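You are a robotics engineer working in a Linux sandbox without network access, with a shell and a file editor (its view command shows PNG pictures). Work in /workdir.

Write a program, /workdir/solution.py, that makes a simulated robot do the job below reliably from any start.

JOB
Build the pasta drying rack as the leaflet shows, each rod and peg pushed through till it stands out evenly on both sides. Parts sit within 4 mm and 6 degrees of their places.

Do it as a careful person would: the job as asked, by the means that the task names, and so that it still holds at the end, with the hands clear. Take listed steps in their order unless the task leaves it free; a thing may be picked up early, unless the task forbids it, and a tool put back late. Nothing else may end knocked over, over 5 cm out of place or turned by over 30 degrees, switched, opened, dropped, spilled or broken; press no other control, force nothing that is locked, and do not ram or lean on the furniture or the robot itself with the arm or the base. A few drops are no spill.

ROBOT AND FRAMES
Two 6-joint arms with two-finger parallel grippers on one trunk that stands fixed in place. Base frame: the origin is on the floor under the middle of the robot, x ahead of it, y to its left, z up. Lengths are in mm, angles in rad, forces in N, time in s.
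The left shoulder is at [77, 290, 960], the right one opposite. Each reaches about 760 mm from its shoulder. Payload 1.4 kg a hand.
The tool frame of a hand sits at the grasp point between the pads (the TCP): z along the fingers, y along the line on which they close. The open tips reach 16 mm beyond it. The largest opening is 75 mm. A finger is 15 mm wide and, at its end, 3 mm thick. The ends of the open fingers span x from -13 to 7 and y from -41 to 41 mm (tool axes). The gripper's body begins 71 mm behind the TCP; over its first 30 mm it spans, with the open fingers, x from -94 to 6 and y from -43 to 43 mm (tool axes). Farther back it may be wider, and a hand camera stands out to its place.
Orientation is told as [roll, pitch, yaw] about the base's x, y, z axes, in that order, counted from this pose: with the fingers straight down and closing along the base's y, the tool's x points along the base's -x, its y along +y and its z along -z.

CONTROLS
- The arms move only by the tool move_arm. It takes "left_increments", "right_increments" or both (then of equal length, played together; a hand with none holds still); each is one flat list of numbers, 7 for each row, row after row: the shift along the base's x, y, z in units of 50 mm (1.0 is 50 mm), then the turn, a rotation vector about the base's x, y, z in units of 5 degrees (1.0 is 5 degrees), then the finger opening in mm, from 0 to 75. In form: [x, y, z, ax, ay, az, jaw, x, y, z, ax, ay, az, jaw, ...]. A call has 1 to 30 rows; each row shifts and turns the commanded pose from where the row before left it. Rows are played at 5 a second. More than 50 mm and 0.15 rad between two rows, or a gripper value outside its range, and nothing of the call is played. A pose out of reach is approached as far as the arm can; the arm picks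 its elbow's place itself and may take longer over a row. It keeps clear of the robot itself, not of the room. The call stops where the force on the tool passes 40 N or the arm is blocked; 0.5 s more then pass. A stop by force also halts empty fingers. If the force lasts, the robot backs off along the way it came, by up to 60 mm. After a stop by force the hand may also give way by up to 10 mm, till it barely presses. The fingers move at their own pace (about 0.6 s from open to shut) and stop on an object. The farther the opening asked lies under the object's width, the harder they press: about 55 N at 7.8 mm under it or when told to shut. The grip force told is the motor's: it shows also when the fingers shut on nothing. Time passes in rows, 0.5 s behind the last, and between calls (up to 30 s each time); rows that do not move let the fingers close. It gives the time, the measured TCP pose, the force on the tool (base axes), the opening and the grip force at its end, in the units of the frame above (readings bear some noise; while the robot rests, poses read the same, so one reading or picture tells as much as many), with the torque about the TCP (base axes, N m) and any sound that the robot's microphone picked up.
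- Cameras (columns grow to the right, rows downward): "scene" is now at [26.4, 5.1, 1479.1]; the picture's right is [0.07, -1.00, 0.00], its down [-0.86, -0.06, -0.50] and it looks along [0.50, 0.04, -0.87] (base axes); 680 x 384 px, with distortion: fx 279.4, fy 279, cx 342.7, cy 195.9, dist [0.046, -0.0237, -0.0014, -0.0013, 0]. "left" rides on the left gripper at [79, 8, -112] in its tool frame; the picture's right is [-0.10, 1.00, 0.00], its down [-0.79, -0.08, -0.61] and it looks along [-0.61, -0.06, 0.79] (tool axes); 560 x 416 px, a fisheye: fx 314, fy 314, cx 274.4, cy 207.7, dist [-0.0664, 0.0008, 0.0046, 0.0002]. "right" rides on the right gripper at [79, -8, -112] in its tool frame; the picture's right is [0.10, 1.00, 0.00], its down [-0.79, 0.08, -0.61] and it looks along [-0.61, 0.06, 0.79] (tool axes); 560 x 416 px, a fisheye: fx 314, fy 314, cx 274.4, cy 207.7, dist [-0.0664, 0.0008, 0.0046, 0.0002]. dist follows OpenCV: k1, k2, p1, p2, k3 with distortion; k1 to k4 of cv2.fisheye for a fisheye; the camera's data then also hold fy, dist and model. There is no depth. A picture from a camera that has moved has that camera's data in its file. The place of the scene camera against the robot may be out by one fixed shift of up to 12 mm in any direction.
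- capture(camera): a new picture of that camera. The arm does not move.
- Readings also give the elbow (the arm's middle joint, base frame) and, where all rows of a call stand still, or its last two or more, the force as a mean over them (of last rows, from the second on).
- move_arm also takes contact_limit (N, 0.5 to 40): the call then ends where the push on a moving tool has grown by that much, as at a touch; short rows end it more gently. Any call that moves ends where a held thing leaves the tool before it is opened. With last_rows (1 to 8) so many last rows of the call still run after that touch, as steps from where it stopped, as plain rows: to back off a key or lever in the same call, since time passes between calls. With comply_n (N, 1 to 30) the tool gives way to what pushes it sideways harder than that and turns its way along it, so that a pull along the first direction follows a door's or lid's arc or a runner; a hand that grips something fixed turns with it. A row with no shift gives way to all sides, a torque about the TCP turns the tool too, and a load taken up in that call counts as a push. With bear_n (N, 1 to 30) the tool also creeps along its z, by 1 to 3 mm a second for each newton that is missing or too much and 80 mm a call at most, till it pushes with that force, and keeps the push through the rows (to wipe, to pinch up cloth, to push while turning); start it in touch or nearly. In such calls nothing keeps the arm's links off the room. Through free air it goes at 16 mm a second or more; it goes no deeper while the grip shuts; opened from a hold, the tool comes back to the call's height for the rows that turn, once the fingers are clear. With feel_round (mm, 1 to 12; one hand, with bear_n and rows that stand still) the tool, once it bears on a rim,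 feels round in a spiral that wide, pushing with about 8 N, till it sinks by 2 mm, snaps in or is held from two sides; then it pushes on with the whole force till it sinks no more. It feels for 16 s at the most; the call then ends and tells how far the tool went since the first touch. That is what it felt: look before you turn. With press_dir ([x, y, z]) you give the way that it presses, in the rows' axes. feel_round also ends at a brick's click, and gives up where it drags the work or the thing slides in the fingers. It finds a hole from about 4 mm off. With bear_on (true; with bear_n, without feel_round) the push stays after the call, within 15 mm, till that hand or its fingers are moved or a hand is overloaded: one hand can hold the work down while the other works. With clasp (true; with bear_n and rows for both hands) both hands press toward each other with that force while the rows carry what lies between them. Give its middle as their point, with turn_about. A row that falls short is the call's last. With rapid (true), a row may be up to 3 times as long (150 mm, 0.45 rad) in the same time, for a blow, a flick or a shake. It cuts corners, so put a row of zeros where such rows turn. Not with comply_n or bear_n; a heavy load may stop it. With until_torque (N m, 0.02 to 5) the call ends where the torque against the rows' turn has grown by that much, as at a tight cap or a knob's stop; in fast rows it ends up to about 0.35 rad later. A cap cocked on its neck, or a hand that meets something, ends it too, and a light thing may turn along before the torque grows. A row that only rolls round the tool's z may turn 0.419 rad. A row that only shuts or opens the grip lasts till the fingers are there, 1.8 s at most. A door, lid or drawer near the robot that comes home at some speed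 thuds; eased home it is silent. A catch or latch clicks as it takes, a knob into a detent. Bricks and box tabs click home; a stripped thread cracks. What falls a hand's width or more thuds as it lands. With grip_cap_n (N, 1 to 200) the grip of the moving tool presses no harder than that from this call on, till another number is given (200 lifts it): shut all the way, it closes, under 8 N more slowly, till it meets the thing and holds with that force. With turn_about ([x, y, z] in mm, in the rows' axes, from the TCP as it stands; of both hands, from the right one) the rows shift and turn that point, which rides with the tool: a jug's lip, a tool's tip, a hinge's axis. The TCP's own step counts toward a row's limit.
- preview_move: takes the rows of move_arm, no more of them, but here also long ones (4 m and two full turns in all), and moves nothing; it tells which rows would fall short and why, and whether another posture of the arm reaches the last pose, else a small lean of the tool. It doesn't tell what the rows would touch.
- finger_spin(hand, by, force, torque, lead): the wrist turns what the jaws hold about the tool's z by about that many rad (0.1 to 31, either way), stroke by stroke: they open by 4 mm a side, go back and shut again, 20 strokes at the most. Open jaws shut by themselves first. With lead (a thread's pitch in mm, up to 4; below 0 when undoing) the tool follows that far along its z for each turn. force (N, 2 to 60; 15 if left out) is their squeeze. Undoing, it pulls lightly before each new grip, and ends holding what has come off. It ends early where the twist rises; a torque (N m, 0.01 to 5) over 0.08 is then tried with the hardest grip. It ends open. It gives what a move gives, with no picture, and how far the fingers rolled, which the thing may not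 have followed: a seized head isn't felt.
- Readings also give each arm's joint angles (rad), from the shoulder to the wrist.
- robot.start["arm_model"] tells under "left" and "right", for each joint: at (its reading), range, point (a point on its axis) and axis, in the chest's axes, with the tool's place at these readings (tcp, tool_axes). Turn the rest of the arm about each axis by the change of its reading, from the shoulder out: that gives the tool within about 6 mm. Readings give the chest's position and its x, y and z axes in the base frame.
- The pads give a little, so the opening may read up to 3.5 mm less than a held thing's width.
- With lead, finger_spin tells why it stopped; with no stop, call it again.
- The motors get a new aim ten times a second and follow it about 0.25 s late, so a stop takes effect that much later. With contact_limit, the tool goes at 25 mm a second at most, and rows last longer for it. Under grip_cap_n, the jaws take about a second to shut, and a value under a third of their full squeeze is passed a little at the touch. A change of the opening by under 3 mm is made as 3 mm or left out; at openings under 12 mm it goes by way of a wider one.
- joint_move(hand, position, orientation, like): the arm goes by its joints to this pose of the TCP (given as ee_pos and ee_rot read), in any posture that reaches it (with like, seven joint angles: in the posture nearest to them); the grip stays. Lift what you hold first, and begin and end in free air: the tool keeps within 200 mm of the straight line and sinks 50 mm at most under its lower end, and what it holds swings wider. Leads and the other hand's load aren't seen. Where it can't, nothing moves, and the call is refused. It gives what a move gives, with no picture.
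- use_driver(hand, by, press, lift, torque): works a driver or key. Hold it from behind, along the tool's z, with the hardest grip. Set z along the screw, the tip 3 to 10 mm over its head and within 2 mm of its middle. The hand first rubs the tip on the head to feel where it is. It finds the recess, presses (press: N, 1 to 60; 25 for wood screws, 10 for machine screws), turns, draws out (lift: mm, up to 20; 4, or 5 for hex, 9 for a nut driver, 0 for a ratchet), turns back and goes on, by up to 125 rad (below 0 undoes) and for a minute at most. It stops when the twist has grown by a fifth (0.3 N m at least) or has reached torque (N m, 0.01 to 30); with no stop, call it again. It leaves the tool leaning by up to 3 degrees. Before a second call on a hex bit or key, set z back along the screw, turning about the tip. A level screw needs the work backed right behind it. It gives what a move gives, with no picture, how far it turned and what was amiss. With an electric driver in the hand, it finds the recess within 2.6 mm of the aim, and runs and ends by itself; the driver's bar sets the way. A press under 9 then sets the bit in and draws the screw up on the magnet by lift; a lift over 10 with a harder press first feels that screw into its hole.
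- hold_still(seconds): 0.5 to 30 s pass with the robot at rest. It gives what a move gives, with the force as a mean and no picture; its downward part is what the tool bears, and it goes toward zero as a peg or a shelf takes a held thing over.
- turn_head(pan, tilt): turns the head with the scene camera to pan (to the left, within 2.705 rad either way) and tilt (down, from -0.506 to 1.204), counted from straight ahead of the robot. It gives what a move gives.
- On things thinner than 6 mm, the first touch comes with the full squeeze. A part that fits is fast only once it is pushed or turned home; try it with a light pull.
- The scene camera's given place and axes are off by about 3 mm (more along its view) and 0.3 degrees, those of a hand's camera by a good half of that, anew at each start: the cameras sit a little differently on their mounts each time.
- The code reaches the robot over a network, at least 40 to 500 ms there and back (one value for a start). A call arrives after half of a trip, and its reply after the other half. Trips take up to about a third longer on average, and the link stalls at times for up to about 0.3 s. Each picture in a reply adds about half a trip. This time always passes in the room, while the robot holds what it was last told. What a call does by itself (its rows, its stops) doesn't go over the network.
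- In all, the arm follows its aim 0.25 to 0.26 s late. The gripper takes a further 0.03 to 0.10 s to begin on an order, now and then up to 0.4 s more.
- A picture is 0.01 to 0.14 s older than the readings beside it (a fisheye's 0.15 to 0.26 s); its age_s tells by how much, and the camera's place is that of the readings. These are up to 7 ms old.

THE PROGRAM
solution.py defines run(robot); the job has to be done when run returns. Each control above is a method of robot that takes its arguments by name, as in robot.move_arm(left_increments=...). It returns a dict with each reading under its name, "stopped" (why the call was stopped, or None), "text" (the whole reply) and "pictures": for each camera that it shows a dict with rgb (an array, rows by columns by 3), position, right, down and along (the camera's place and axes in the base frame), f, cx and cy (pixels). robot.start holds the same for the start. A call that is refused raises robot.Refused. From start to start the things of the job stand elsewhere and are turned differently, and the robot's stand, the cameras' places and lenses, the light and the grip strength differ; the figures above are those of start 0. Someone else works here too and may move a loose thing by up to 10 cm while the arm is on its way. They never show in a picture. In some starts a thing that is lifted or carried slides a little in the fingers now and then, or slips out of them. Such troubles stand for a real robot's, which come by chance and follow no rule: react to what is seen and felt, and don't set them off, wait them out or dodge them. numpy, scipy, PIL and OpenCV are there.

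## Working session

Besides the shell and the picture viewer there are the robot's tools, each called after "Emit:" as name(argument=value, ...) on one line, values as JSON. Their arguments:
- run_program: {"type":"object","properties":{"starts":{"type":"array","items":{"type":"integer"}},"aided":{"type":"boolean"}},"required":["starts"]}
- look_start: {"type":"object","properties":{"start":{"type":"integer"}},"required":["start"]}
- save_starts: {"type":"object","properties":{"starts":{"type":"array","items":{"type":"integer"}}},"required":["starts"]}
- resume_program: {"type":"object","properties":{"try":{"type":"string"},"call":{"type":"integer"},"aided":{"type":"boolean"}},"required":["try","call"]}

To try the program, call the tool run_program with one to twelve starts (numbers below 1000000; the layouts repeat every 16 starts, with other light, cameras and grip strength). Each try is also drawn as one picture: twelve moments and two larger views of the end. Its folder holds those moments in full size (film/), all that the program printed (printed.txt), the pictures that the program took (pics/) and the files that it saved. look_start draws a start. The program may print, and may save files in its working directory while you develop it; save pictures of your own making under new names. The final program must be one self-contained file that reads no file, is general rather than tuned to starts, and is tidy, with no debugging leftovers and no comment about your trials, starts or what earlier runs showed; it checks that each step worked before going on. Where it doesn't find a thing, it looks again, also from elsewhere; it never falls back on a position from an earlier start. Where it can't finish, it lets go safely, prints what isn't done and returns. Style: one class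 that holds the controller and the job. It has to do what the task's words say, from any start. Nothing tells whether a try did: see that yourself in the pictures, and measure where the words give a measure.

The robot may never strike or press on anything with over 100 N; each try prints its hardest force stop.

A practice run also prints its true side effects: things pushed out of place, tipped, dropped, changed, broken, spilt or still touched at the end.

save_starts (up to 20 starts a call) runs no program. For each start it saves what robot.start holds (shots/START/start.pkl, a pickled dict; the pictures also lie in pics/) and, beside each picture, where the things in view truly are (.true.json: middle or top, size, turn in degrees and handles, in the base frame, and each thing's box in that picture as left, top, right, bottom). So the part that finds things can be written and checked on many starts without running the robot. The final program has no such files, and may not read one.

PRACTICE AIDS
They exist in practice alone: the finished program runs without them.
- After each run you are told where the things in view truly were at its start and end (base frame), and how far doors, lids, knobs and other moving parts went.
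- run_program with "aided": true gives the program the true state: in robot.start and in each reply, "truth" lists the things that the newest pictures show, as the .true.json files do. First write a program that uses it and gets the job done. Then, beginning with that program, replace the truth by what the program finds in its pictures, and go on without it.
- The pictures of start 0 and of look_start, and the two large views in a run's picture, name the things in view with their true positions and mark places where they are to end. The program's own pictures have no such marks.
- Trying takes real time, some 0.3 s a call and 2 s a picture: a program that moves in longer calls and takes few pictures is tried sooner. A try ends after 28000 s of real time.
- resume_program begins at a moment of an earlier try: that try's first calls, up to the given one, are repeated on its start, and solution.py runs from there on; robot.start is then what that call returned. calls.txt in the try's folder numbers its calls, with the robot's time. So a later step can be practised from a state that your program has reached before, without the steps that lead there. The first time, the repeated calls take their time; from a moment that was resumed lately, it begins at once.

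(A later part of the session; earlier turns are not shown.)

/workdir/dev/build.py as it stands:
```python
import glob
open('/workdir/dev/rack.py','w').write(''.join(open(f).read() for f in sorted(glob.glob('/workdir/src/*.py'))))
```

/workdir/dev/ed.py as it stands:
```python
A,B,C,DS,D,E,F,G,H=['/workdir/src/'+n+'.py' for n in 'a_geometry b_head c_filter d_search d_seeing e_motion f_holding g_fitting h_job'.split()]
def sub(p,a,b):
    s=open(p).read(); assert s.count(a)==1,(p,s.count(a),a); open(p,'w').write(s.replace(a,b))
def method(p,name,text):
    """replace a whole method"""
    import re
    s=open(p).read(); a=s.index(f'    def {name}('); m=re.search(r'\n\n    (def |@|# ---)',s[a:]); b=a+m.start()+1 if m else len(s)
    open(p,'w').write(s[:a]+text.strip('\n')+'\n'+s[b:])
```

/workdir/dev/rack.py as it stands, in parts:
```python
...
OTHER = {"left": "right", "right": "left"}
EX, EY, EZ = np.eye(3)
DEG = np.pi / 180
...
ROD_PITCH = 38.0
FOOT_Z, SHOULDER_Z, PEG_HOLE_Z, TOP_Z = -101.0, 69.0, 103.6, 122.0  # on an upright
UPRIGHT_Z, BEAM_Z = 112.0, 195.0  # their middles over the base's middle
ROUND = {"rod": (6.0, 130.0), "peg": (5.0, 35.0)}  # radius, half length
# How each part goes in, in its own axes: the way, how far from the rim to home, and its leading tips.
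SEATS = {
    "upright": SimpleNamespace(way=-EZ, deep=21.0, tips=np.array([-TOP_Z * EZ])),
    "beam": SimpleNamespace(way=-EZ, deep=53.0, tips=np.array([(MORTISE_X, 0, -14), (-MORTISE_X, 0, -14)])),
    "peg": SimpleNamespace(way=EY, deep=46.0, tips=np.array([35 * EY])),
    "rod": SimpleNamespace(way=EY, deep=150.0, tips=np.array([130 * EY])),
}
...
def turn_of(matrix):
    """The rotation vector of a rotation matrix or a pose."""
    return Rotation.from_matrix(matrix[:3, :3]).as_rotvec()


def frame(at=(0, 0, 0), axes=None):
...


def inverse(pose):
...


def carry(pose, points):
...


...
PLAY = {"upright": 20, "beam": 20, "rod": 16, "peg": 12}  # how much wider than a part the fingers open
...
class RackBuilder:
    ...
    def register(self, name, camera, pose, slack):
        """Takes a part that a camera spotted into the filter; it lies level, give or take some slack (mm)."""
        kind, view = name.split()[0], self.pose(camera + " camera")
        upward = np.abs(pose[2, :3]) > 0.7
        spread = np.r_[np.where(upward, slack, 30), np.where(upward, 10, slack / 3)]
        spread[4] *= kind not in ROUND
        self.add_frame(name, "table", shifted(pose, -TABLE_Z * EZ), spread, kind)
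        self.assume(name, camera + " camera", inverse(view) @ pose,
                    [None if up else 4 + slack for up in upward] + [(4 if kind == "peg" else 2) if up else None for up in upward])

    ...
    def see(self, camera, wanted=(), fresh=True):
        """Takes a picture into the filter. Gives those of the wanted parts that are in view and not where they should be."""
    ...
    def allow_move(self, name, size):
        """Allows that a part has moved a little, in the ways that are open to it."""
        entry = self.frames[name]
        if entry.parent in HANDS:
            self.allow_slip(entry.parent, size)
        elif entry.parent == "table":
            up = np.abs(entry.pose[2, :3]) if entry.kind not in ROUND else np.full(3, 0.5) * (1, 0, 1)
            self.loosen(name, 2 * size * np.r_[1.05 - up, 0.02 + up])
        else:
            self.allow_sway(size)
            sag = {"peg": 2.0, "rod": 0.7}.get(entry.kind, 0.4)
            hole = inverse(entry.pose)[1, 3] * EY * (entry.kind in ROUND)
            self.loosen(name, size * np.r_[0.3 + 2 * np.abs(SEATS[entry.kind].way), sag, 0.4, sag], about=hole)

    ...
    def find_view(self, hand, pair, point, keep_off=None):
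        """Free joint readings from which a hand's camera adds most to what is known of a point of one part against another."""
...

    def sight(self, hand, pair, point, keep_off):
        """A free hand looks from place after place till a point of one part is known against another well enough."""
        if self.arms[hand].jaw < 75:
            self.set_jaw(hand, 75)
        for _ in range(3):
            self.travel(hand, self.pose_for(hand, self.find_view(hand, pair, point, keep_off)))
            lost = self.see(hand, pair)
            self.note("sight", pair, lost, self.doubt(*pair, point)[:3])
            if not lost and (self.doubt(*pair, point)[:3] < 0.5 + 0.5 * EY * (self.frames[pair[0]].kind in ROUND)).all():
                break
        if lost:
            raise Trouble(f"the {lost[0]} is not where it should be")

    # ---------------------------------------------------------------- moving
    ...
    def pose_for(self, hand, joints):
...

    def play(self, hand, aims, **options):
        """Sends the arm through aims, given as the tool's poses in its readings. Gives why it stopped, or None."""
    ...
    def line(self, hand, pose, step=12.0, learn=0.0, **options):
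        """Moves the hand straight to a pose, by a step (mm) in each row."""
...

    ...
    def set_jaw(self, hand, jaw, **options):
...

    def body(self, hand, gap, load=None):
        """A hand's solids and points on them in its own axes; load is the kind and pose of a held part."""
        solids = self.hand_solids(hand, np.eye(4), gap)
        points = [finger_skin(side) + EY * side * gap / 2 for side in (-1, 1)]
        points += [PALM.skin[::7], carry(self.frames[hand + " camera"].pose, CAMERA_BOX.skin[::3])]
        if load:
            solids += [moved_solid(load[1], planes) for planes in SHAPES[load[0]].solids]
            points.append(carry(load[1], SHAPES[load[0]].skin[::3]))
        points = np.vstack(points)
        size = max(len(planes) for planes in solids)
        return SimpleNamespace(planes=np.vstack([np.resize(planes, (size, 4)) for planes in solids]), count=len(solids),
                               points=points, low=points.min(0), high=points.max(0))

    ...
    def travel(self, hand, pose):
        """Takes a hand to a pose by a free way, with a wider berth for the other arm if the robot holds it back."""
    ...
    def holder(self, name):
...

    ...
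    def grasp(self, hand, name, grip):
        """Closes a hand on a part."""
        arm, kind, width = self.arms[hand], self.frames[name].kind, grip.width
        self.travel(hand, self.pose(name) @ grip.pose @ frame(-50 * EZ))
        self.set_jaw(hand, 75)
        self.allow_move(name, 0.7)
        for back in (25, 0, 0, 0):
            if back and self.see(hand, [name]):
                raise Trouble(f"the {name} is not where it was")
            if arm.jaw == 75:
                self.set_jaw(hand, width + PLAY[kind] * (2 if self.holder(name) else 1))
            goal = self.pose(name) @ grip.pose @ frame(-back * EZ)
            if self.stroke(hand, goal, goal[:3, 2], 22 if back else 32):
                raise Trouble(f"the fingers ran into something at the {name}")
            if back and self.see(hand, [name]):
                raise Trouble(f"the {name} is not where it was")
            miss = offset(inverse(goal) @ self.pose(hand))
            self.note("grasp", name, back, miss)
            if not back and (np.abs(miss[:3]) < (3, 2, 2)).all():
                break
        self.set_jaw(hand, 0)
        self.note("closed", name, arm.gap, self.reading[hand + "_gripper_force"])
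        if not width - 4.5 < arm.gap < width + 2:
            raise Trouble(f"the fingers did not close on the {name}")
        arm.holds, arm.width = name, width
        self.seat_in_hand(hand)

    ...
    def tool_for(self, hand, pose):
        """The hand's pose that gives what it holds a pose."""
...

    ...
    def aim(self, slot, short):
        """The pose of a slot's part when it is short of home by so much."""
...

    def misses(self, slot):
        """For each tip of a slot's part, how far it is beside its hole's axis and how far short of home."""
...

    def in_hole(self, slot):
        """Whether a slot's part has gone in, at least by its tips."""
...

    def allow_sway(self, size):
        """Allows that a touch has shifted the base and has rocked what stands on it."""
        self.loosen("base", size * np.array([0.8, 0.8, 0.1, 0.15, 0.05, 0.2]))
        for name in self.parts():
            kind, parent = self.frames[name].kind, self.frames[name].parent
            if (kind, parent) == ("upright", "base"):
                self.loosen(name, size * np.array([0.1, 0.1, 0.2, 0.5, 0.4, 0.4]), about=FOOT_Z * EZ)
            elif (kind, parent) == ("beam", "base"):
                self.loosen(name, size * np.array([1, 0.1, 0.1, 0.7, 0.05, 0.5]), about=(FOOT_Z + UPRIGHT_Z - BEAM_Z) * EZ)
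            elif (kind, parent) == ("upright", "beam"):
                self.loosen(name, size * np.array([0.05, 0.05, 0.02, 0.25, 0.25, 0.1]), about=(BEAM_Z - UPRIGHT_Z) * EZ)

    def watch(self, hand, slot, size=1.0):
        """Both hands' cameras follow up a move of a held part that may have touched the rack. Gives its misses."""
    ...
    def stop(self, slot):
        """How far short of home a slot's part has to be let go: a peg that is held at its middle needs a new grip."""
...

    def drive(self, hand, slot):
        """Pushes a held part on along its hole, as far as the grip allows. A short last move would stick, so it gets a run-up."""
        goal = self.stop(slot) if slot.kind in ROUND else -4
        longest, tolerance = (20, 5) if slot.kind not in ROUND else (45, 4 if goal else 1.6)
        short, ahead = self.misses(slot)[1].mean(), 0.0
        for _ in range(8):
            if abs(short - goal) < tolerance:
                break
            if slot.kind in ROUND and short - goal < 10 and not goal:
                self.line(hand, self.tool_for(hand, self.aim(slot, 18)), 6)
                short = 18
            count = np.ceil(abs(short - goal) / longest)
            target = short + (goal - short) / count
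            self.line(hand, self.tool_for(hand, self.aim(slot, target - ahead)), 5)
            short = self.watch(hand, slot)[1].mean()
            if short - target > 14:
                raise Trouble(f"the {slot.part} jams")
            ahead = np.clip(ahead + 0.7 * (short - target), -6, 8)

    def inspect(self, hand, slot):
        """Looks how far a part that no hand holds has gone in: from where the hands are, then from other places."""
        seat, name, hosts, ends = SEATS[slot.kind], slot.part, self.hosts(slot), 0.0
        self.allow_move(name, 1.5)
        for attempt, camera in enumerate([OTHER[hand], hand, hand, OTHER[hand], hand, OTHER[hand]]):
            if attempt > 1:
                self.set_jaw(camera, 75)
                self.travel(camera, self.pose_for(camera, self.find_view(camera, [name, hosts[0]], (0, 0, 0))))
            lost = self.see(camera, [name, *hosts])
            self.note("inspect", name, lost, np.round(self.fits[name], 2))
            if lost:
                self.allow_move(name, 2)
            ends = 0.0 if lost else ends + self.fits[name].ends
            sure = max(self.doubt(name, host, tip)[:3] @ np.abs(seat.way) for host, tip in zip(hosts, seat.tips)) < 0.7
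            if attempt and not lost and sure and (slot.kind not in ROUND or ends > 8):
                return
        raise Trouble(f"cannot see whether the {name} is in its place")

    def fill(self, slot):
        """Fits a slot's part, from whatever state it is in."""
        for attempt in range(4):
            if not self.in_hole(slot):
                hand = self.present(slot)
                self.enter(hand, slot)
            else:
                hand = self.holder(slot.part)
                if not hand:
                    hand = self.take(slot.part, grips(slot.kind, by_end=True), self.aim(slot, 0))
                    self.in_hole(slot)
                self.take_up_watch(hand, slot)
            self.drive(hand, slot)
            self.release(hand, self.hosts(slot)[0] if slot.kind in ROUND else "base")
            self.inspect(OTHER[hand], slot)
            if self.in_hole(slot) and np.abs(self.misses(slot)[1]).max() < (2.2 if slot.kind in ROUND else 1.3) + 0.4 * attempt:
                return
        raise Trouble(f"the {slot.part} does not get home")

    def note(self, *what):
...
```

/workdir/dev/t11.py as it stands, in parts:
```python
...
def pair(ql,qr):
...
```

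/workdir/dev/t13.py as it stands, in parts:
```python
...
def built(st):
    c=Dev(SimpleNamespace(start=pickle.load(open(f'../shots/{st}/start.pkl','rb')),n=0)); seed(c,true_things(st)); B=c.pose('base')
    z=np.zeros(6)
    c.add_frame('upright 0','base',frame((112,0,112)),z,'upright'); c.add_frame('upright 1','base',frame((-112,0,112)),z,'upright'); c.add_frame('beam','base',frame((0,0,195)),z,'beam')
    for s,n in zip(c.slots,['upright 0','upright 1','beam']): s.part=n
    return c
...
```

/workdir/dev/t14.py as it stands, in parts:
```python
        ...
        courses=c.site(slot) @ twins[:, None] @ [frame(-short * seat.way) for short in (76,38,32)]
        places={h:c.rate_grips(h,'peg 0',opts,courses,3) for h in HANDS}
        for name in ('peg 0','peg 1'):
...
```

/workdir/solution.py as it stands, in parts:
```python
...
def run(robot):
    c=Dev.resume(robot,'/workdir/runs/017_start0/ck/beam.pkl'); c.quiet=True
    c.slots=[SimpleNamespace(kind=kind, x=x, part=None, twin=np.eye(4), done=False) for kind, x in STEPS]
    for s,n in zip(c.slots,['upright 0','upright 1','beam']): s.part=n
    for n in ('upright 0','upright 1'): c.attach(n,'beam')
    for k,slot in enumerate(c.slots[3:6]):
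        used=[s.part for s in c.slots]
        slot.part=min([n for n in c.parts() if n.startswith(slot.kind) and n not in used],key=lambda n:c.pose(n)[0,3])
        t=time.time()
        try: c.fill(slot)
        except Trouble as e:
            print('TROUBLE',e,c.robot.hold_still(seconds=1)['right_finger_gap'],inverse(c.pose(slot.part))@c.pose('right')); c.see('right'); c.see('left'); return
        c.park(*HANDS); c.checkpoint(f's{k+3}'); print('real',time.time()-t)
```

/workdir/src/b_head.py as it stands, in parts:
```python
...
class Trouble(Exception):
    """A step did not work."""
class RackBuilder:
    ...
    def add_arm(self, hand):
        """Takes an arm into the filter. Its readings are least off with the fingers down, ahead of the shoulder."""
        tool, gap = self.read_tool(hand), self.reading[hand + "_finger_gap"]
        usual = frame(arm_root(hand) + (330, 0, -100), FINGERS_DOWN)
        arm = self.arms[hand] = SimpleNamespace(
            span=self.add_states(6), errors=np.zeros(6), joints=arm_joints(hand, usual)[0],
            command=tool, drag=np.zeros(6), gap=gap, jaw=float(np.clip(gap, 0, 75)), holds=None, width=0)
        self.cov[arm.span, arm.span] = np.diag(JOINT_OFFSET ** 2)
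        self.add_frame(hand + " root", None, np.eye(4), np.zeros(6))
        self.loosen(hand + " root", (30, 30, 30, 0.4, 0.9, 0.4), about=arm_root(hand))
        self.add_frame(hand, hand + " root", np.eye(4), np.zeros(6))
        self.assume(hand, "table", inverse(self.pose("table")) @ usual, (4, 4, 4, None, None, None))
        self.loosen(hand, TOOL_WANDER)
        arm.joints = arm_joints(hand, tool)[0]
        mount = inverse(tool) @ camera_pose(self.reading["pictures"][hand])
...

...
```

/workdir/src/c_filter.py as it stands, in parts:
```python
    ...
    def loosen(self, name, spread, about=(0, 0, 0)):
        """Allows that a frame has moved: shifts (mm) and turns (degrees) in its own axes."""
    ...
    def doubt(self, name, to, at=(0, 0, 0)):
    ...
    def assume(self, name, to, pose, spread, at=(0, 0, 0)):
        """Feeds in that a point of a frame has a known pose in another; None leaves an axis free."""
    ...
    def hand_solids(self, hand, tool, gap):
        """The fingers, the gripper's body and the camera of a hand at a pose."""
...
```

View /workdir/pics/m.png

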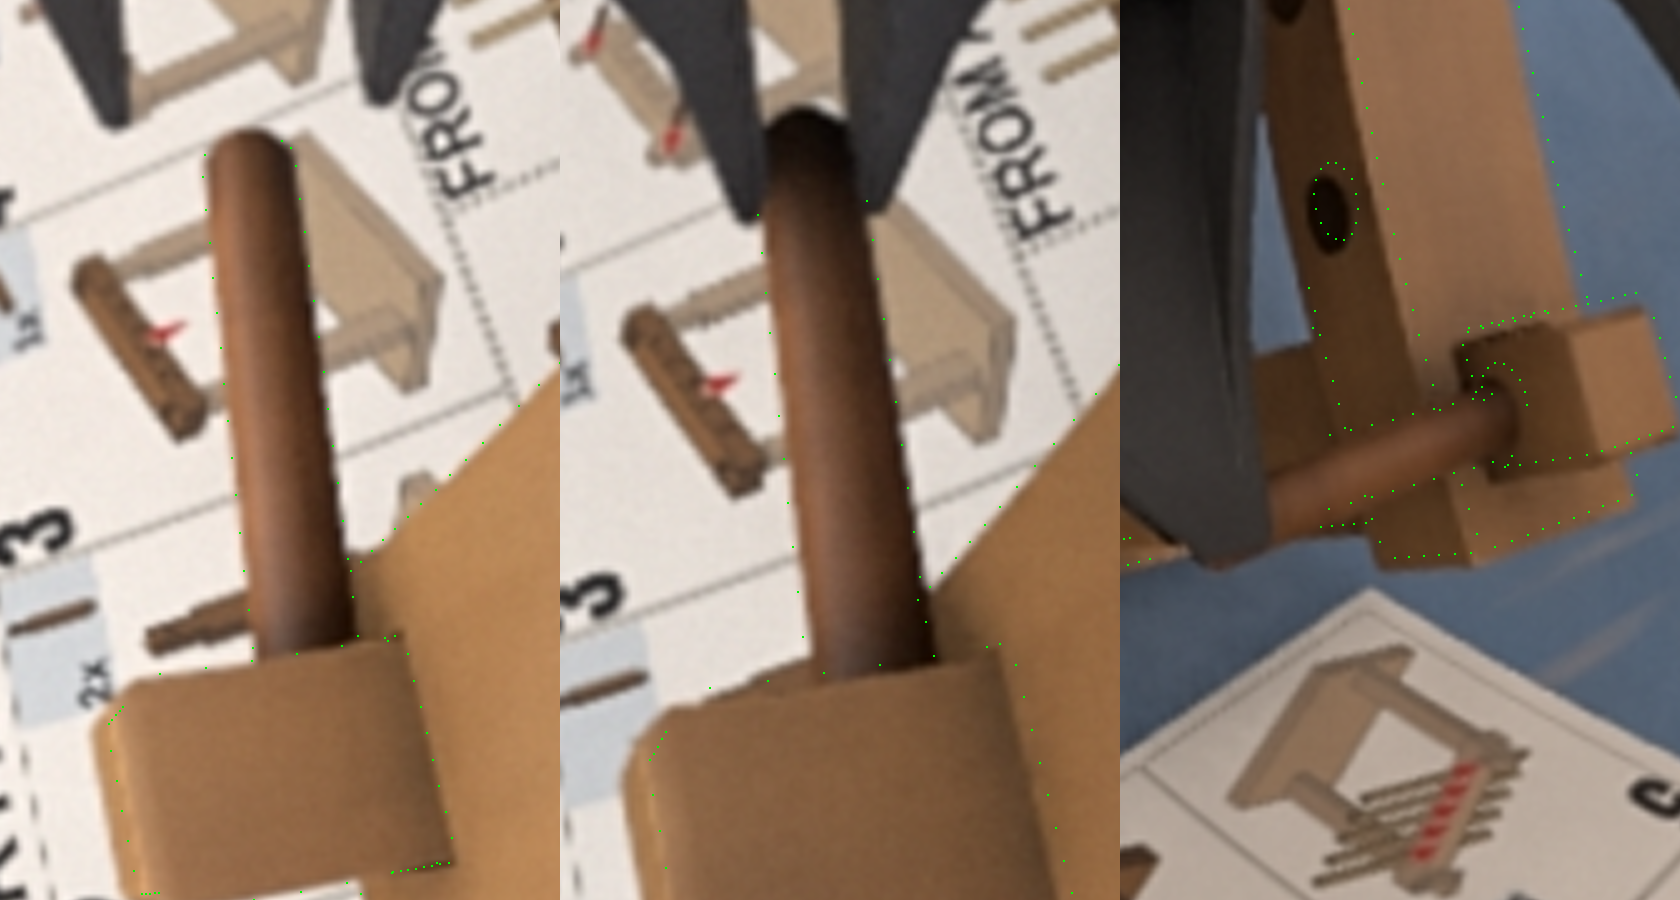

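```bash
cd /workdir/dev && python - <<'EOF'
from ed import *
sub(A,"-101.0, 69.0, 103.6, 122.0","-102.0, 68.0, 102.6, 122.0")
sub(A,"UPRIGHT_Z, BEAM_Z = 112.0, 195.0","UPRIGHT_Z, BEAM_Z = 113.0, 195.0")
sub(A,"deep=21.0","deep=20.0"); sub(A,"deep=53.0","deep=54.0")
sub(E,"""        solids = self.hand_solids(hand, np.eye(4), gap)
""","""        solids = self.hand_solids(hand, np.eye(4), gap)
        solids[2:] = [planes - (0, 0, 0, 7) for planes in solids[2:]]
""")
sub(E,"points=points, low=points.min(0), high=points.max(0))","points=points, low=points.min(0) - 7, high=points.max(0) + 7)")
sub(E,"""A hand's solids and points on them in its own axes; load is the kind and pose of a held part.""","""A hand's solids, all but the fingers with some to spare, and points on them, in its own axes.
        A load is the kind and pose of a held part.""")
sub(F,"width + PLAY[kind] * (2 if self.holder(name) else 1))","width + PLAY[kind] * (1 if self.frames[name].parent == \"table\" else 2))")
sub(F,"""        for back in (25, 0, 0, 0):
""","""        for back, learn in ((25, 1), (0, 0.7), (0, 0.5), (0, 0.5), (0, 0.5)):
""")
sub(F,"22 if back else 32):","22 if back else 32, learn):")
method(D,'sight','''
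    def sight(self, hand, pair, point, keep_off):
        """A free hand looks from place after place till a point of one part is known against another well enough."""
        enough, seen = 0.5 + 0.5 * EY * (self.frames[pair[0]].kind in ROUND), False
        for _ in range(3):
            lost = self.look(hand, pair, point, keep_off)
            self.note("sight", pair, lost, self.doubt(*pair, point)[:3])
            seen |= not lost
            if not lost and (self.doubt(*pair, point)[:3] < enough).all():
                break
        if not seen:
            raise Trouble(f"the {lost[0]} is not where it should be")
''')
sub(D,"    def sight(",'''    def look(self, hand, pair, point=(0, 0, 0), keep_off=None):
        """A free hand looks at a point of one part against another from a good place. Gives the parts not found."""
        if self.arms[hand].jaw < 75:
            self.set_jaw(hand, 75)
        self.travel(hand, self.pose_for(hand, self.find_view(hand, pair, point, keep_off)))
        return self.see(hand, pair)

    def sight(''')
method(G,'inspect','''
    def inspect(self, hand, slot):
        """Looks how far a part that no hand holds has gone in: from where the hands are, then from other places."""
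        seat, name, hosts, ends = SEATS[slot.kind], slot.part, self.hosts(slot), 0.0
        self.allow_move(name, 1.5)
        self.thread(slot)
        for attempt, camera in enumerate([hand, OTHER[hand]] * 3):
            lost = self.look(camera, [name, hosts[0]]) if attempt > 1 else self.see(camera, [name, *hosts])
            self.note("inspect", name, lost, np.round(self.fits[name], 2))
            if lost:
                self.allow_move(name, 2)
            ends = 0.0 if lost else ends + self.fits[name].ends
            sure = max(self.doubt(name, host, tip)[:3] @ np.abs(seat.way) for host, tip in zip(hosts, seat.tips)) < 0.7
            if attempt and not lost and sure and (slot.kind not in ROUND or ends > 8):
                return
        raise Trouble(f"cannot see whether the {name} is in its place")
''')
sub(G,"    def allow_sway(",'''    def thread(self, slot):
        """Tells the filter that a rod or peg that has gone in runs through its hole."""
        if slot.kind in ROUND:
            host, home = self.hosts(slot)[0], self.aim(slot, 0)
            pose = inverse(home) @ self.pose(slot.part)
            at = min(-pose[1, 3], ROUND[slot.kind][1] - 4) * EY
            on_axis = frame(carry(pose, at) * EY, pose[:3, :3])
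            self.assume(slot.part, host, inverse(self.pose(host)) @ home @ on_axis, (0.4, None, 0.4, None, None, None), at)

    def allow_sway(''')
sub(G,"""                    self.in_hole(slot)
                self.take_up""","""                    self.in_hole(slot)
                    self.thread(slot)
                    self.see(hand, [slot.part])
                self.take_up""")
sub(G,"self.inspect(OTHER[hand], slot)","self.inspect(hand, slot)")
EOF
cd .. && python dev/build.py; sed -i "s/    for n in ('upright 0','upright 1'): c.attach(n,'beam')/    for n in ('upright 0','upright 1'): c.frames[n].pose=c.frames[n].pose@frame(EZ); c.attach(n,'beam')/" solution.py; cd dev;  sed -i 's/frame((112,0,112))/frame((112,0,113))/; s/frame((-112,0,112))/frame((-112,0,113))/' t13.py; sed -i 's/courses,3) for/courses,2.5) for/' t14.py; (python t14.py 0 4 6 > /tmp/a.txt &  python t14.py 9 13 15 > /tmp/b.txt; wait); cat /tmp/a.txt /tmp/b.txt
```

```text
 0  6 r(a 30 f-1 d1 p-0)  7  3 r(a 30 f-1 d1 p-0)  5 in:2/15 in:16/0 | 24 r(a 20 f-1 d5 p-2) 13 18 r(a 30 f-1 d4 p2) 11 in:19/22 in:28/10 |
 4  5 r(a 20 f-1 d2 p-3)  7  2 r(a 30 f-1 d1 p-0)  3 in:5/16 in:23/1 | 22 r(a-20 f 1 d5 p-4) 13 16 r(a-30 f 1 d1 p-6) 10 in:12/28 in:19/16 |
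 6  5 r(a 30 f-1 d1 p-0)  7  2 r(a 30 f-1 d1 p-0)  5 in:0/15 in:12/4 | 24 r(a-20 f 1 d5 p-4) 15 18 r(a-20 f 1 d5 p-4) 13 in:7/33 in:23/21 |
 9  2 r(a 20 f-1 d2 p-3)  0 NONE  in:0/16 in:13/0 | 15 r(a 10 f-1 d4 p-3) 10  3 r(a 10 f-1 d4 p-3)  4 in:14/28 in:26/16 |
13  4 r(a 30 f-1 d1 p-0)  6  2 r(a 30 f-1 d1 p-0)  1 in:0/15 in:14/0 | 24 r(a-20 f 1 d5 p-4) 11 18 r(a 10 f-1 d4 p-3)  9 in:15/28 in:27/14 |
15  2 r(a 30 f-1 d1 p-0)  5  1 r(a 30 f-1 d1 p-0)  1 in:4/13 in:18/0 | 16 r(a 30 f-1 d4 p2) 10 12 r(a 40 f-1 d0 p5)  7 in:21/21 in:32/7 |
```

Emit:
resume_program(try="017_start0", call=156, aided=true)

```text
start 0: the program ran to its end; ended at 455 s after 53 calls; force stops 0; side effects: stendi peg is still touched; picture: runs/025_start0/film.png
truly, at the start (base frame, mm): rack base middle [559.0, 46.0, 751.0], turned -95.0 degrees; top beam middle [587.0, 208.0, 754.0], turned -92.0 degrees; upright middle [537.0, 305.0, 751.0], turned 6.0 degrees; locking peg middle [613.0, -128.0, 761.0], turned -89.0 degrees; upright middle [534.0, 408.0, 751.0], turned 20.0 degrees; locking peg middle [653.0, -128.0, 761.0], turned -89.0 degrees; drying rod middle [356.0, -257.0, 762.0], turned -93.0 degrees; drying rod middle [394.0, -259.0, 762.0], turned -93.0 degrees; drying rod middle [432.0, -261.0, 762.0], turned -93.0 degrees; drying rod middle [470.0, -263.0, 762.0], turned -93.0 degrees; drying rod middle [508.0, -265.0, 762.0], turned -93.0 degrees; rod rest middle [432.0, -261.0, 751.0], turned -93.0 degrees
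truly, at the end (base frame, mm): rack base middle [559.0, 47.0, 751.0], turned -94.0 degrees; top beam middle [560.0, 52.0, 946.0], turned -93.0 degrees; upright middle [448.0, 57.0, 864.0], turned -94.0 degrees; locking peg middle [671.0, 28.0, 966.0], turned -92.0 degrees; upright middle [671.0, 42.0, 864.0], turned -94.0 degrees; locking peg middle [653.0, -128.0, 761.0], turned -89.0 degrees; drying rod middle [356.0, -257.0, 762.0], turned -93.0 degrees; drying rod middle [394.0, -259.0, 762.0], turned -93.0 degrees; drying rod middle [432.0, -261.0, 762.0], turned -93.0 degrees; drying rod middle [470.0, -263.0, 762.0], turned -93.0 degrees; drying rod middle [508.0, -265.0, 762.0], turned -93.0 degrees; leaflet middle [855.0, -62.0, 873.0], turned -83.0 degrees; peg rest middle [633.0, -128.0, 750.0], turned -89.0 degrees; rod rest middle [432.0, -261.0, 751.0], turned -93.0 degrees
[156] tip peg 0 [ -45.7  -126.57 -206.21] [ 0.3  -0.01  5.26] [1.96 1.83 1.59]
[159] see right bae:0.99/542 up0:0.47/97 pe0:0.72/139 pe1:0.76/143
[162] grasp peg 0 25 [-0.09 -0.6  -1.58  0.01  0.    0.  ]
[163] grasp peg 0 0 [-0.39  0.17  1.98 -0.   -0.   -0.01]
[164] closed peg 0 8.5 55.1
[170] sight ['peg 0', 'upright 0'] [] [0.35 0.76 0.43]
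[173] tip peg 0 [ 0.32 -4.04  0.04] [ 0.07 -0.25 -0.17] [0.27 0.78 0.33]
[176] tip peg 0 [-0.53  0.87  0.31] [-0.15  0.16 -0.01] [0.24 0.76 0.3 ]
[179] tip peg 0 [ 0.5  11.71 -0.15] [-0.01  0.21 -0.03] [0.25 0.85 0.58]
[179] tip peg 0 [ 0.5  11.71 -0.15] [-0.01  0.21 -0.03] [0.25 0.85 0.58]
[182] see right bae:0.99/583 bem:0.97/462 up0:0.90/596 up1:1.00/461 pe0:0.41/107
[182] inspect peg 0 ['peg 0'] [  0.41 107.33  11.04]
[183] inspect peg 0 [] [ 1.   80.86 10.39]
[186] inspect peg 0 [] [  0.95 128.6   11.22]
[186] tip peg 0 [ 0.54 12.14  0.18] [ 3.22 -0.04 -3.89] [0.39 0.48 0.67]
[186] tip peg 0 [ 0.54 12.14  0.18] [ 3.22 -0.04 -3.89] [0.39 0.48 0.67]
[186] tip peg 0 [ 0.54 12.14  0.18] [ 3.22 -0.04 -3.89] [0.39 0.48 0.67]
[194] see right up0:0.64/102 pe1:0.72/131
[194] grasp peg 0 25 [ 1.64 -0.16 -1.21  0.01  0.   -0.  ]
[195] grasp peg 0 0 [-1.13 -1.85  0.35  0.01 -0.   -0.  ]
[196] closed peg 0 8.5 54.7
[196] tip peg 0 [ 0.04 11.96  0.11] [ 2.78 -0.05 -4.36] [1.24 2.26 3.35]
[197] see right up0:0.38/120
[199] sight ['peg 0', 'upright 0'] [] [0.2  2.01 0.42]
[201] sight ['peg 0', 'upright 0'] [] [0.19 1.61 0.42]
[203] sight ['peg 0', 'upright 0'] [] [0.18 1.44 0.42]
[203] tip peg 0 [ 0.72 11.52 -0.4 ] [ 2.61  0.02 -4.9 ] [0.18 1.44 0.42]
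[205] see left bem:0.96/723 up0:0.85/427 pe0:0.59/52
[206] tip peg 0 [ 0.43 27.54 -5.53] [-2.54  0.   -1.43] [0.19 0.23 1.09]
TROUBLE the peg 0 jams 8.5 [[ -0.01   1.    -0.    -0.1 ]
 [  0.98   0.01   0.18 -33.45]
 [  0.18   0.    -0.98   8.69]
 [  0.     0.     0.     1.  ]]
real 74 s
```

```bash
cd /workdir/dev && python - <<'EOF'
from ed import *
method(G,'drive','''
    def drive(self, hand, slot):
        """Pushes a held part on along its hole, as far as the grip allows. A light grip keeps rods and pegs from binding."""
        seat, ahead = SEATS[slot.kind], 0.0
        goal = self.stop(slot) if slot.kind in ROUND else -4
        short = self.misses(slot)[1].mean()
        for _ in range(14):
            if abs(short - goal) < (1.3 if goal == 0 else 5):
                return
            if slot.kind in ROUND and self.arms[hand].squeeze != LIGHT_GRIP:
                self.set_jaw(hand, 0, LIGHT_GRIP)
            if np.linalg.norm(turn_of(inverse(self.aim(slot, 0)) @ self.pose(slot.part))) > 2 * DEG:
                self.line(hand, self.tool_for(hand, self.aim(slot, short)), 3)
            target = short + (goal - short) / np.ceil(abs(short - goal) / seat.step)
            self.line(hand, self.tool_for(hand, self.aim(slot, target - ahead)), 5)
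            short = self.watch(hand, slot)[1].mean()
            self.note("drive", target, ahead, short)
            if short - target + ahead > 13:
                self.line(hand, self.tool_for(hand, self.aim(slot, min(short + 10, seat.deep - 8))), 5)
                short, target, ahead = self.watch(hand, slot)[1].mean(), None, 0.0
            else:
                ahead = np.clip(ahead + 0.7 * (short - target), -6, 8)
        raise Trouble(f"the {slot.part} jams")
''')
sub(A,"deep=20.0,","deep=20.0, step=20.0,"); sub(A,"deep=54.0,","deep=54.0, step=20.0,"); sub(A,"deep=46.0,","deep=46.0, step=18.0,"); sub(A,"deep=150.0,","deep=150.0, step=36.0,")
sub(A,"the way, how far from the rim to home, and its leading tips.","the way, how far from the rim to home, the longest push, its leading tips.")
method(E,'set_jaw','''
    def set_jaw(self, hand, jaw, squeeze=200):
        arm = self.arms[hand]
        arm.jaw, arm.squeeze = float(np.clip(jaw, 0, 75)), squeeze
        self.play(hand, [arm.command] * 4, grip_cap_n=squeeze)
''')
sub(B,"holds=None, width=0)","squeeze=200, holds=None, width=0)")
sub(B,"SHORT = ","LIGHT_GRIP = 8  # N\nSHORT = ")
sub(F,"""        spread[4] *= kind not in ROUND
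        self.loosen(name, spread, about=carry(inverse(pose), (0, 0, 8)))""","""        if self.arms[hand].squeeze == LIGHT_GRIP:
            spread[3:] = 4 * size
        spread[4] *= kind not in ROUND
        self.loosen(name, spread, about=carry(inverse(pose), (0, 0, 8)))""")
sub(G,"""        self.allow_sway(size)
        lost = [""","""        self.allow_sway(size)
        if self.arms[hand].squeeze == LIGHT_GRIP:
            self.thread(slot)
        lost = [""")
EOF
cd .. && python dev/build.py; sed -i "s/    for s,n in zip(c.slots/    for a in c.arms.values(): a.squeeze=200\n    for s,n in zip(c.slots/" solution.py
```

```text
(no output)
```

Emit:
resume_program(try="017_start0", call=156, aided=true)

```text
start 0: the program ran to its end; ended at 744 s after 196 calls; force stops 0; side effects: none; picture: runs/026_start0/film.png
truly, at the start (base frame, mm): rack base middle [559.0, 46.0, 751.0], turned -95.0 degrees; top beam middle [587.0, 208.0, 754.0], turned -92.0 degrees; upright middle [537.0, 305.0, 751.0], turned 6.0 degrees; locking peg middle [613.0, -128.0, 761.0], turned -89.0 degrees; upright middle [534.0, 408.0, 751.0], turned 20.0 degrees; locking peg middle [653.0, -128.0, 761.0], turned -89.0 degrees; drying rod middle [356.0, -257.0, 762.0], turned -93.0 degrees; drying rod middle [394.0, -259.0, 762.0], turned -93.0 degrees; drying rod middle [432.0, -261.0, 762.0], turned -93.0 degrees; drying rod middle [470.0, -263.0, 762.0], turned -93.0 degrees; drying rod middle [508.0, -265.0, 762.0], turned -93.0 degrees; rod rest middle [432.0, -261.0, 751.0], turned -93.0 degrees
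truly, at the end (base frame, mm): rack base middle [559.0, 46.0, 751.0], turned -95.0 degrees; top beam middle [559.0, 47.0, 946.0], turned -95.0 degrees; upright middle [447.0, 55.0, 864.0], turned -95.0 degrees; locking peg middle [671.0, 39.0, 966.0], turned -94.0 degrees; upright middle [670.0, 37.0, 864.0], turned -94.0 degrees; locking peg middle [447.0, 56.0, 966.0], turned -95.0 degrees; drying rod middle [635.0, 40.0, 945.0], turned -95.0 degrees; drying rod middle [394.0, -259.0, 762.0], turned -93.0 degrees; drying rod middle [432.0, -261.0, 762.0], turned -93.0 degrees; drying rod middle [470.0, -263.0, 762.0], turned -93.0 degrees; drying rod middle [508.0, -264.0, 762.0], turned -93.0 degrees; rod rest middle [432.0, -261.0, 751.0], turned -93.0 degrees
  0.   -0.   -0.01]
[281] grasp peg 1 0 [ 0.19  0.12  1.69 -0.    0.   -0.  ]
[282] closed peg 1 8.6 55.1
[282] tip peg 1 [ 0.71 16.86  0.25] [ 4.26  0.01 -0.26] [1.25 2.28 3.27]
[287] sight ['peg 1', 'upright 1'] [] [0.2  0.29 0.34]
[287] tip peg 1 [ 0.61 15.12  0.19] [ 3.95 -0.03  0.02] [0.2  0.29 0.34]
[292] see left bem:0.95/1142 up1:0.77/191 pe1:0.48/116
[292] tip peg 1 [ 0.34 31.27 -0.16] [ 0.39  0.37 -0.18] [0.39 0.26 0.47]
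[292] drive 15.441651894242817 0.0 14.731330122172942
[295] tip peg 1 [ 0.4  45.95 -1.05] [-0.91 -0.16 -0.04] [0.21 0.22 0.24]
[295] drive 0.0 -0.49722524044891253 0.05456836658511577
[298] inspect peg 1 [] [  0.86 128.81  19.06]
[299] inspect peg 1 [] [  0.96 163.36   8.48]
[299] tip peg 1 [ 0.36 45.57 -1.03] [-0.34  0.    0.04] [0.27 0.27 0.24]
[299] tip peg 1 [ 0.36 45.57 -1.03] [-0.34  0.    0.04] [0.27 0.27 0.24]
[302] checkpoint s4 t=639
real 79.00094437599182
[302] tip rod 1 [-258.32 -169.85 -184.92] [ 0.16 -0.    1.96] [1.05 1.04 0.8 ]
[308] grasp rod 1 25 [ 0.41 -0.65 -1.5   0.    0.    0.  ]
[309] grasp rod 1 0 [ 0.13 -0.2   0.84 -0.   -0.   -0.01]
[310] closed rod 1 10.7 54.9
[317] sight ['rod 1', 'beam'] [] [1.52 1.77 0.4 ]
[319] see left bem:0.92/594 ro1:0.59/310
[319] sight ['rod 1', 'beam'] [] [0.27 0.51 0.23]
[322] tip rod 1 [-1.2  -3.32  0.29] [ 0.36 -0.03  0.05] [0.21 0.82 1.06]
[325] tip rod 1 [0.72 0.74 0.54] [ 0.02  0.1  -0.31] [0.21 0.86 1.19]
[327] see left bem:0.93/594 ro1:0.60/297
[328] tip rod 1 [-0.28 12.5  -0.43] [-0.05 -0.03  0.14] [0.23 1.   2.31]
[328] tip rod 1 [-0.28 12.5  -0.43] [-0.05 -0.03  0.14] [0.23 1.   2.31]
[332] tip rod 1 [-0.12 46.84 -0.09] [-0.14  0.32 -0.37] [0.24 0.4  0.45]
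[332] drive 103.12190017881447 0.0 103.15574131809625
[335] tip rod 1 [-0.27 81.13 -0.14] [-0.09 -0.13  0.09] [0.19 0.48 0.58]
[335] drive 68.77049421206416 0.023688797497243286 68.86731462539315
[338] tip rod 1 [ -0.27 116.44  -0.28] [-0.14  0.03  0.13] [0.26 0.33 0.79]
[338] drive 34.433657312696575 0.09146308682753243 33.559165299072575
[341] tip rod 1 [ -0.44 149.78  -0.54] [-0.29 -0.09  0.22] [0.26 0.42 1.17]
[341] drive 0.0 -0.5206813227092674 0.21749432726167583
[344] inspect rod 1 [] [  0.79 364.9    4.87]
[345] inspect rod 1 [] [  0.86 522.98   0.17]
[349] inspect rod 1 [] [  0.94 269.95  75.94]
[349] tip rod 1 [  0.46 148.59  -0.25] [ 0.03  0.   -0.23] [0.24 0.35 0.53]
[349] tip rod 1 [  0.46 148.59  -0.25] [ 0.03  0.   -0.23] [0.24 0.35 0.53]
[352] checkpoint s5 t=744
real 56.768271923065186
real 224 s
```

```bash
cd /workdir && head -75 runs/026_start0/printed.txt | uniq | cut -c1-130
```

```text
[156] tip peg 0 [ -45.7  -126.57 -206.21] [ 0.3  -0.01  5.26] [1.96 1.83 1.59]
[159] see right bae:1.00/542 up0:0.49/108 pe0:0.55/139 pe1:0.70/143
[162] grasp peg 0 25 [ 0.1   0.96 -0.84 -0.   -0.    0.01]
[163] grasp peg 0 0 [-0.4   1.96  1.43 -0.   -0.01 -0.  ]
[164] closed peg 0 8.3 55.1
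[170] sight ['peg 0', 'upright 0'] [] [0.38 0.7  0.43]
[173] tip peg 0 [ 0.42 -4.23  0.5 ] [ 0.47 -0.23  0.09] [0.3  0.74 0.35]
[176] tip peg 0 [ 0.67  0.92 -0.06] [-0.23  0.03 -0.21] [0.27 0.73 0.33]
[179] see right bae:1.00/414 up0:0.69/374 pe0:0.75/91
[179] tip peg 0 [ 0.25  2.32 -0.59] [ 0.21  0.09 -2.28] [0.27 0.84 0.53]
[182] tip peg 0 [ 3.6  -1.45 -1.28] [-0.29 -0.22 -0.22] [0.23 0.48 0.31]
[185] tip peg 0 [-0.11  9.38 -0.13] [-0.91 -0.05  2.21] [0.3  0.51 0.34]
[188] tip peg 0 [-0.02 13.4   0.36] [-0.08  0.06  0.12] [0.27 0.68 0.59]
[191] see right bae:1.00/586 bem:0.95/471 up0:0.88/611 up1:0.99/464 pe0:0.49/110
[191] inspect peg 0 [] [  0.49 110.09   0.02]
[192] inspect peg 0 [] [ 0.89 47.2  -5.14]
[195] inspect peg 0 [] [  0.81 164.47  12.89]
[197] inspect peg 0 [] [ 0.96 85.71  6.69]
[197] tip peg 0 [-0.02 14.08  0.15] [ 0.02  0.07 -4.28] [0.31 0.36 0.39]
[205] grasp peg 0 25 [ 1.4  -1.72 -1.32  0.    0.    0.  ]
[206] grasp peg 0 0 [-0.84 -0.92  0.22  0.   -0.01 -0.01]
[207] closed peg 0 8.5 55.0
[207] tip peg 0 [-0.63 14.48  0.25] [-0.23  0.05 -3.93] [1.23 2.26 3.34]
[208] see right up0:0.68/180 pe1:0.68/136
[210] sight ['peg 0', 'upright 0'] [] [0.17 1.21 0.42]
[212] sight ['peg 0', 'upright 0'] [] [0.25 1.09 0.48]
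[214] see left bae:0.53/119 bem:0.92/441 up0:0.88/413
[214] sight ['peg 0', 'upright 0'] [] [0.22 1.02 0.48]
[214] tip peg 0 [ 0.82 14.09 -0.22] [ 0.22 -0.03 -4.42] [0.22 1.02 0.48]
[218] see left bae:0.51/119 bem:0.96/410
[219] tip peg 0 [-0.73 28.55  0.  ] [0.3  0.12 1.3 ] [0.2  0.2  0.56]
[219] drive 15.954473320766486 0.0 17.447156960222593
[221] see left bae:0.58/108
[222] tip peg 0 [ 0.19 48.01  0.03] [ 0.08  0.49 -0.23] [0.17 0.24 0.9 ]
[222] drive 0.0 1.044878547619275 -2.008588905510287
[224] see left bae:0.56/105 pe0:0.78/70
[225] tip peg 0 [-0.12 47.91  0.46] [0.63 0.22 0.3 ] [0.16 0.26 0.92]
[225] drive 0.0 -0.36113368623792574 -1.9073264177764884
[227] see left bae:0.53/115
[228] tip peg 0 [-0.52 47.01  0.83] [1.52 0.3  0.02] [0.15 0.32 0.91]
[228] drive 0.0 -1.6962621786814676 -1.011462243246335
[231] see right up0:0.70/95
[231] inspect peg 0 [] [  0.87 174.78  20.02]
[232] see left bae:0.56/105 pe0:0.79/110
[232] inspect peg 0 [] [  0.79 109.85  -2.3 ]
[232] tip peg 0 [-0.67 47.59  1.07] [ 1.78 -0.01  0.25] [0.23 0.31 1.17]
[235] checkpoint s3 t=494
real 88.56767845153809
[235] tip peg 1 [ 218.62 -121.61 -207.81] [ 0.73 -0.04  5.5 ] [2.53 2.76 3.55]
[238] see right bae:0.99/499 up0:0.68/152 pe1:0.74/202
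[241] grasp peg 1 25 [-1.02 -1.58  0.09  0.   -0.    0.  ]
[242] grasp peg 1 0 [ 1.32  1.55 -1.44 -0.01  0.    0.  ]
[243] closed peg 1 8.7 55.1
[249] see left bae:0.97/608 bem:0.93/674 up1:0.91/710 pe1:0.46/75
[249] sight ['peg 1', 'upright 1'] [] [0.2  0.52 0.57]
[251] sight ['peg 1', 'upright 1'] [] [0.19 0.48 0.52]
[254] sight ['peg 1', 'upright 1'] [] [0.18 0.4  0.44]
[256] see left bem:0.98/957 up0:0.86/400 pe1:0.53/58
[257] tip peg 1 [ 0.21 -6.38  0.9 ] [ 0.42 -0.06  0.69] [0.13 0.4  0.45]
[260] tip peg 1 [-0.52  0.42  0.99] [-0.05 -0.02 -0.11] [0.11 0.35 0.39]
[263] tip peg 1 [0.39 6.22 0.25] [1.11 0.08 0.14] [0.14 0.51 0.61]
[267] tip peg 1 [ 0.17 16.06 -0.04] [-0.34 -0.25  0.  ] [0.29 0.54 0.39]
[267] drive 32.0 0.0 29.939834654446557
[270] inspect peg 1 [] [ 1.   92.1  13.86]
[271] inspect peg 1 [] [ 0.7  77.03  4.25]
[271] tip peg 1 [-0.15 16.05  0.12] [ 2.1  -0.03  3.92] [0.29 0.69 0.33]
[277] see left bae:0.55/483 bem:0.94/1096 pe0:0.76/86 pe1:0.63/161
[280] see left bae:0.48/340 bem:0.95/1154 pe1:0.55/182
```

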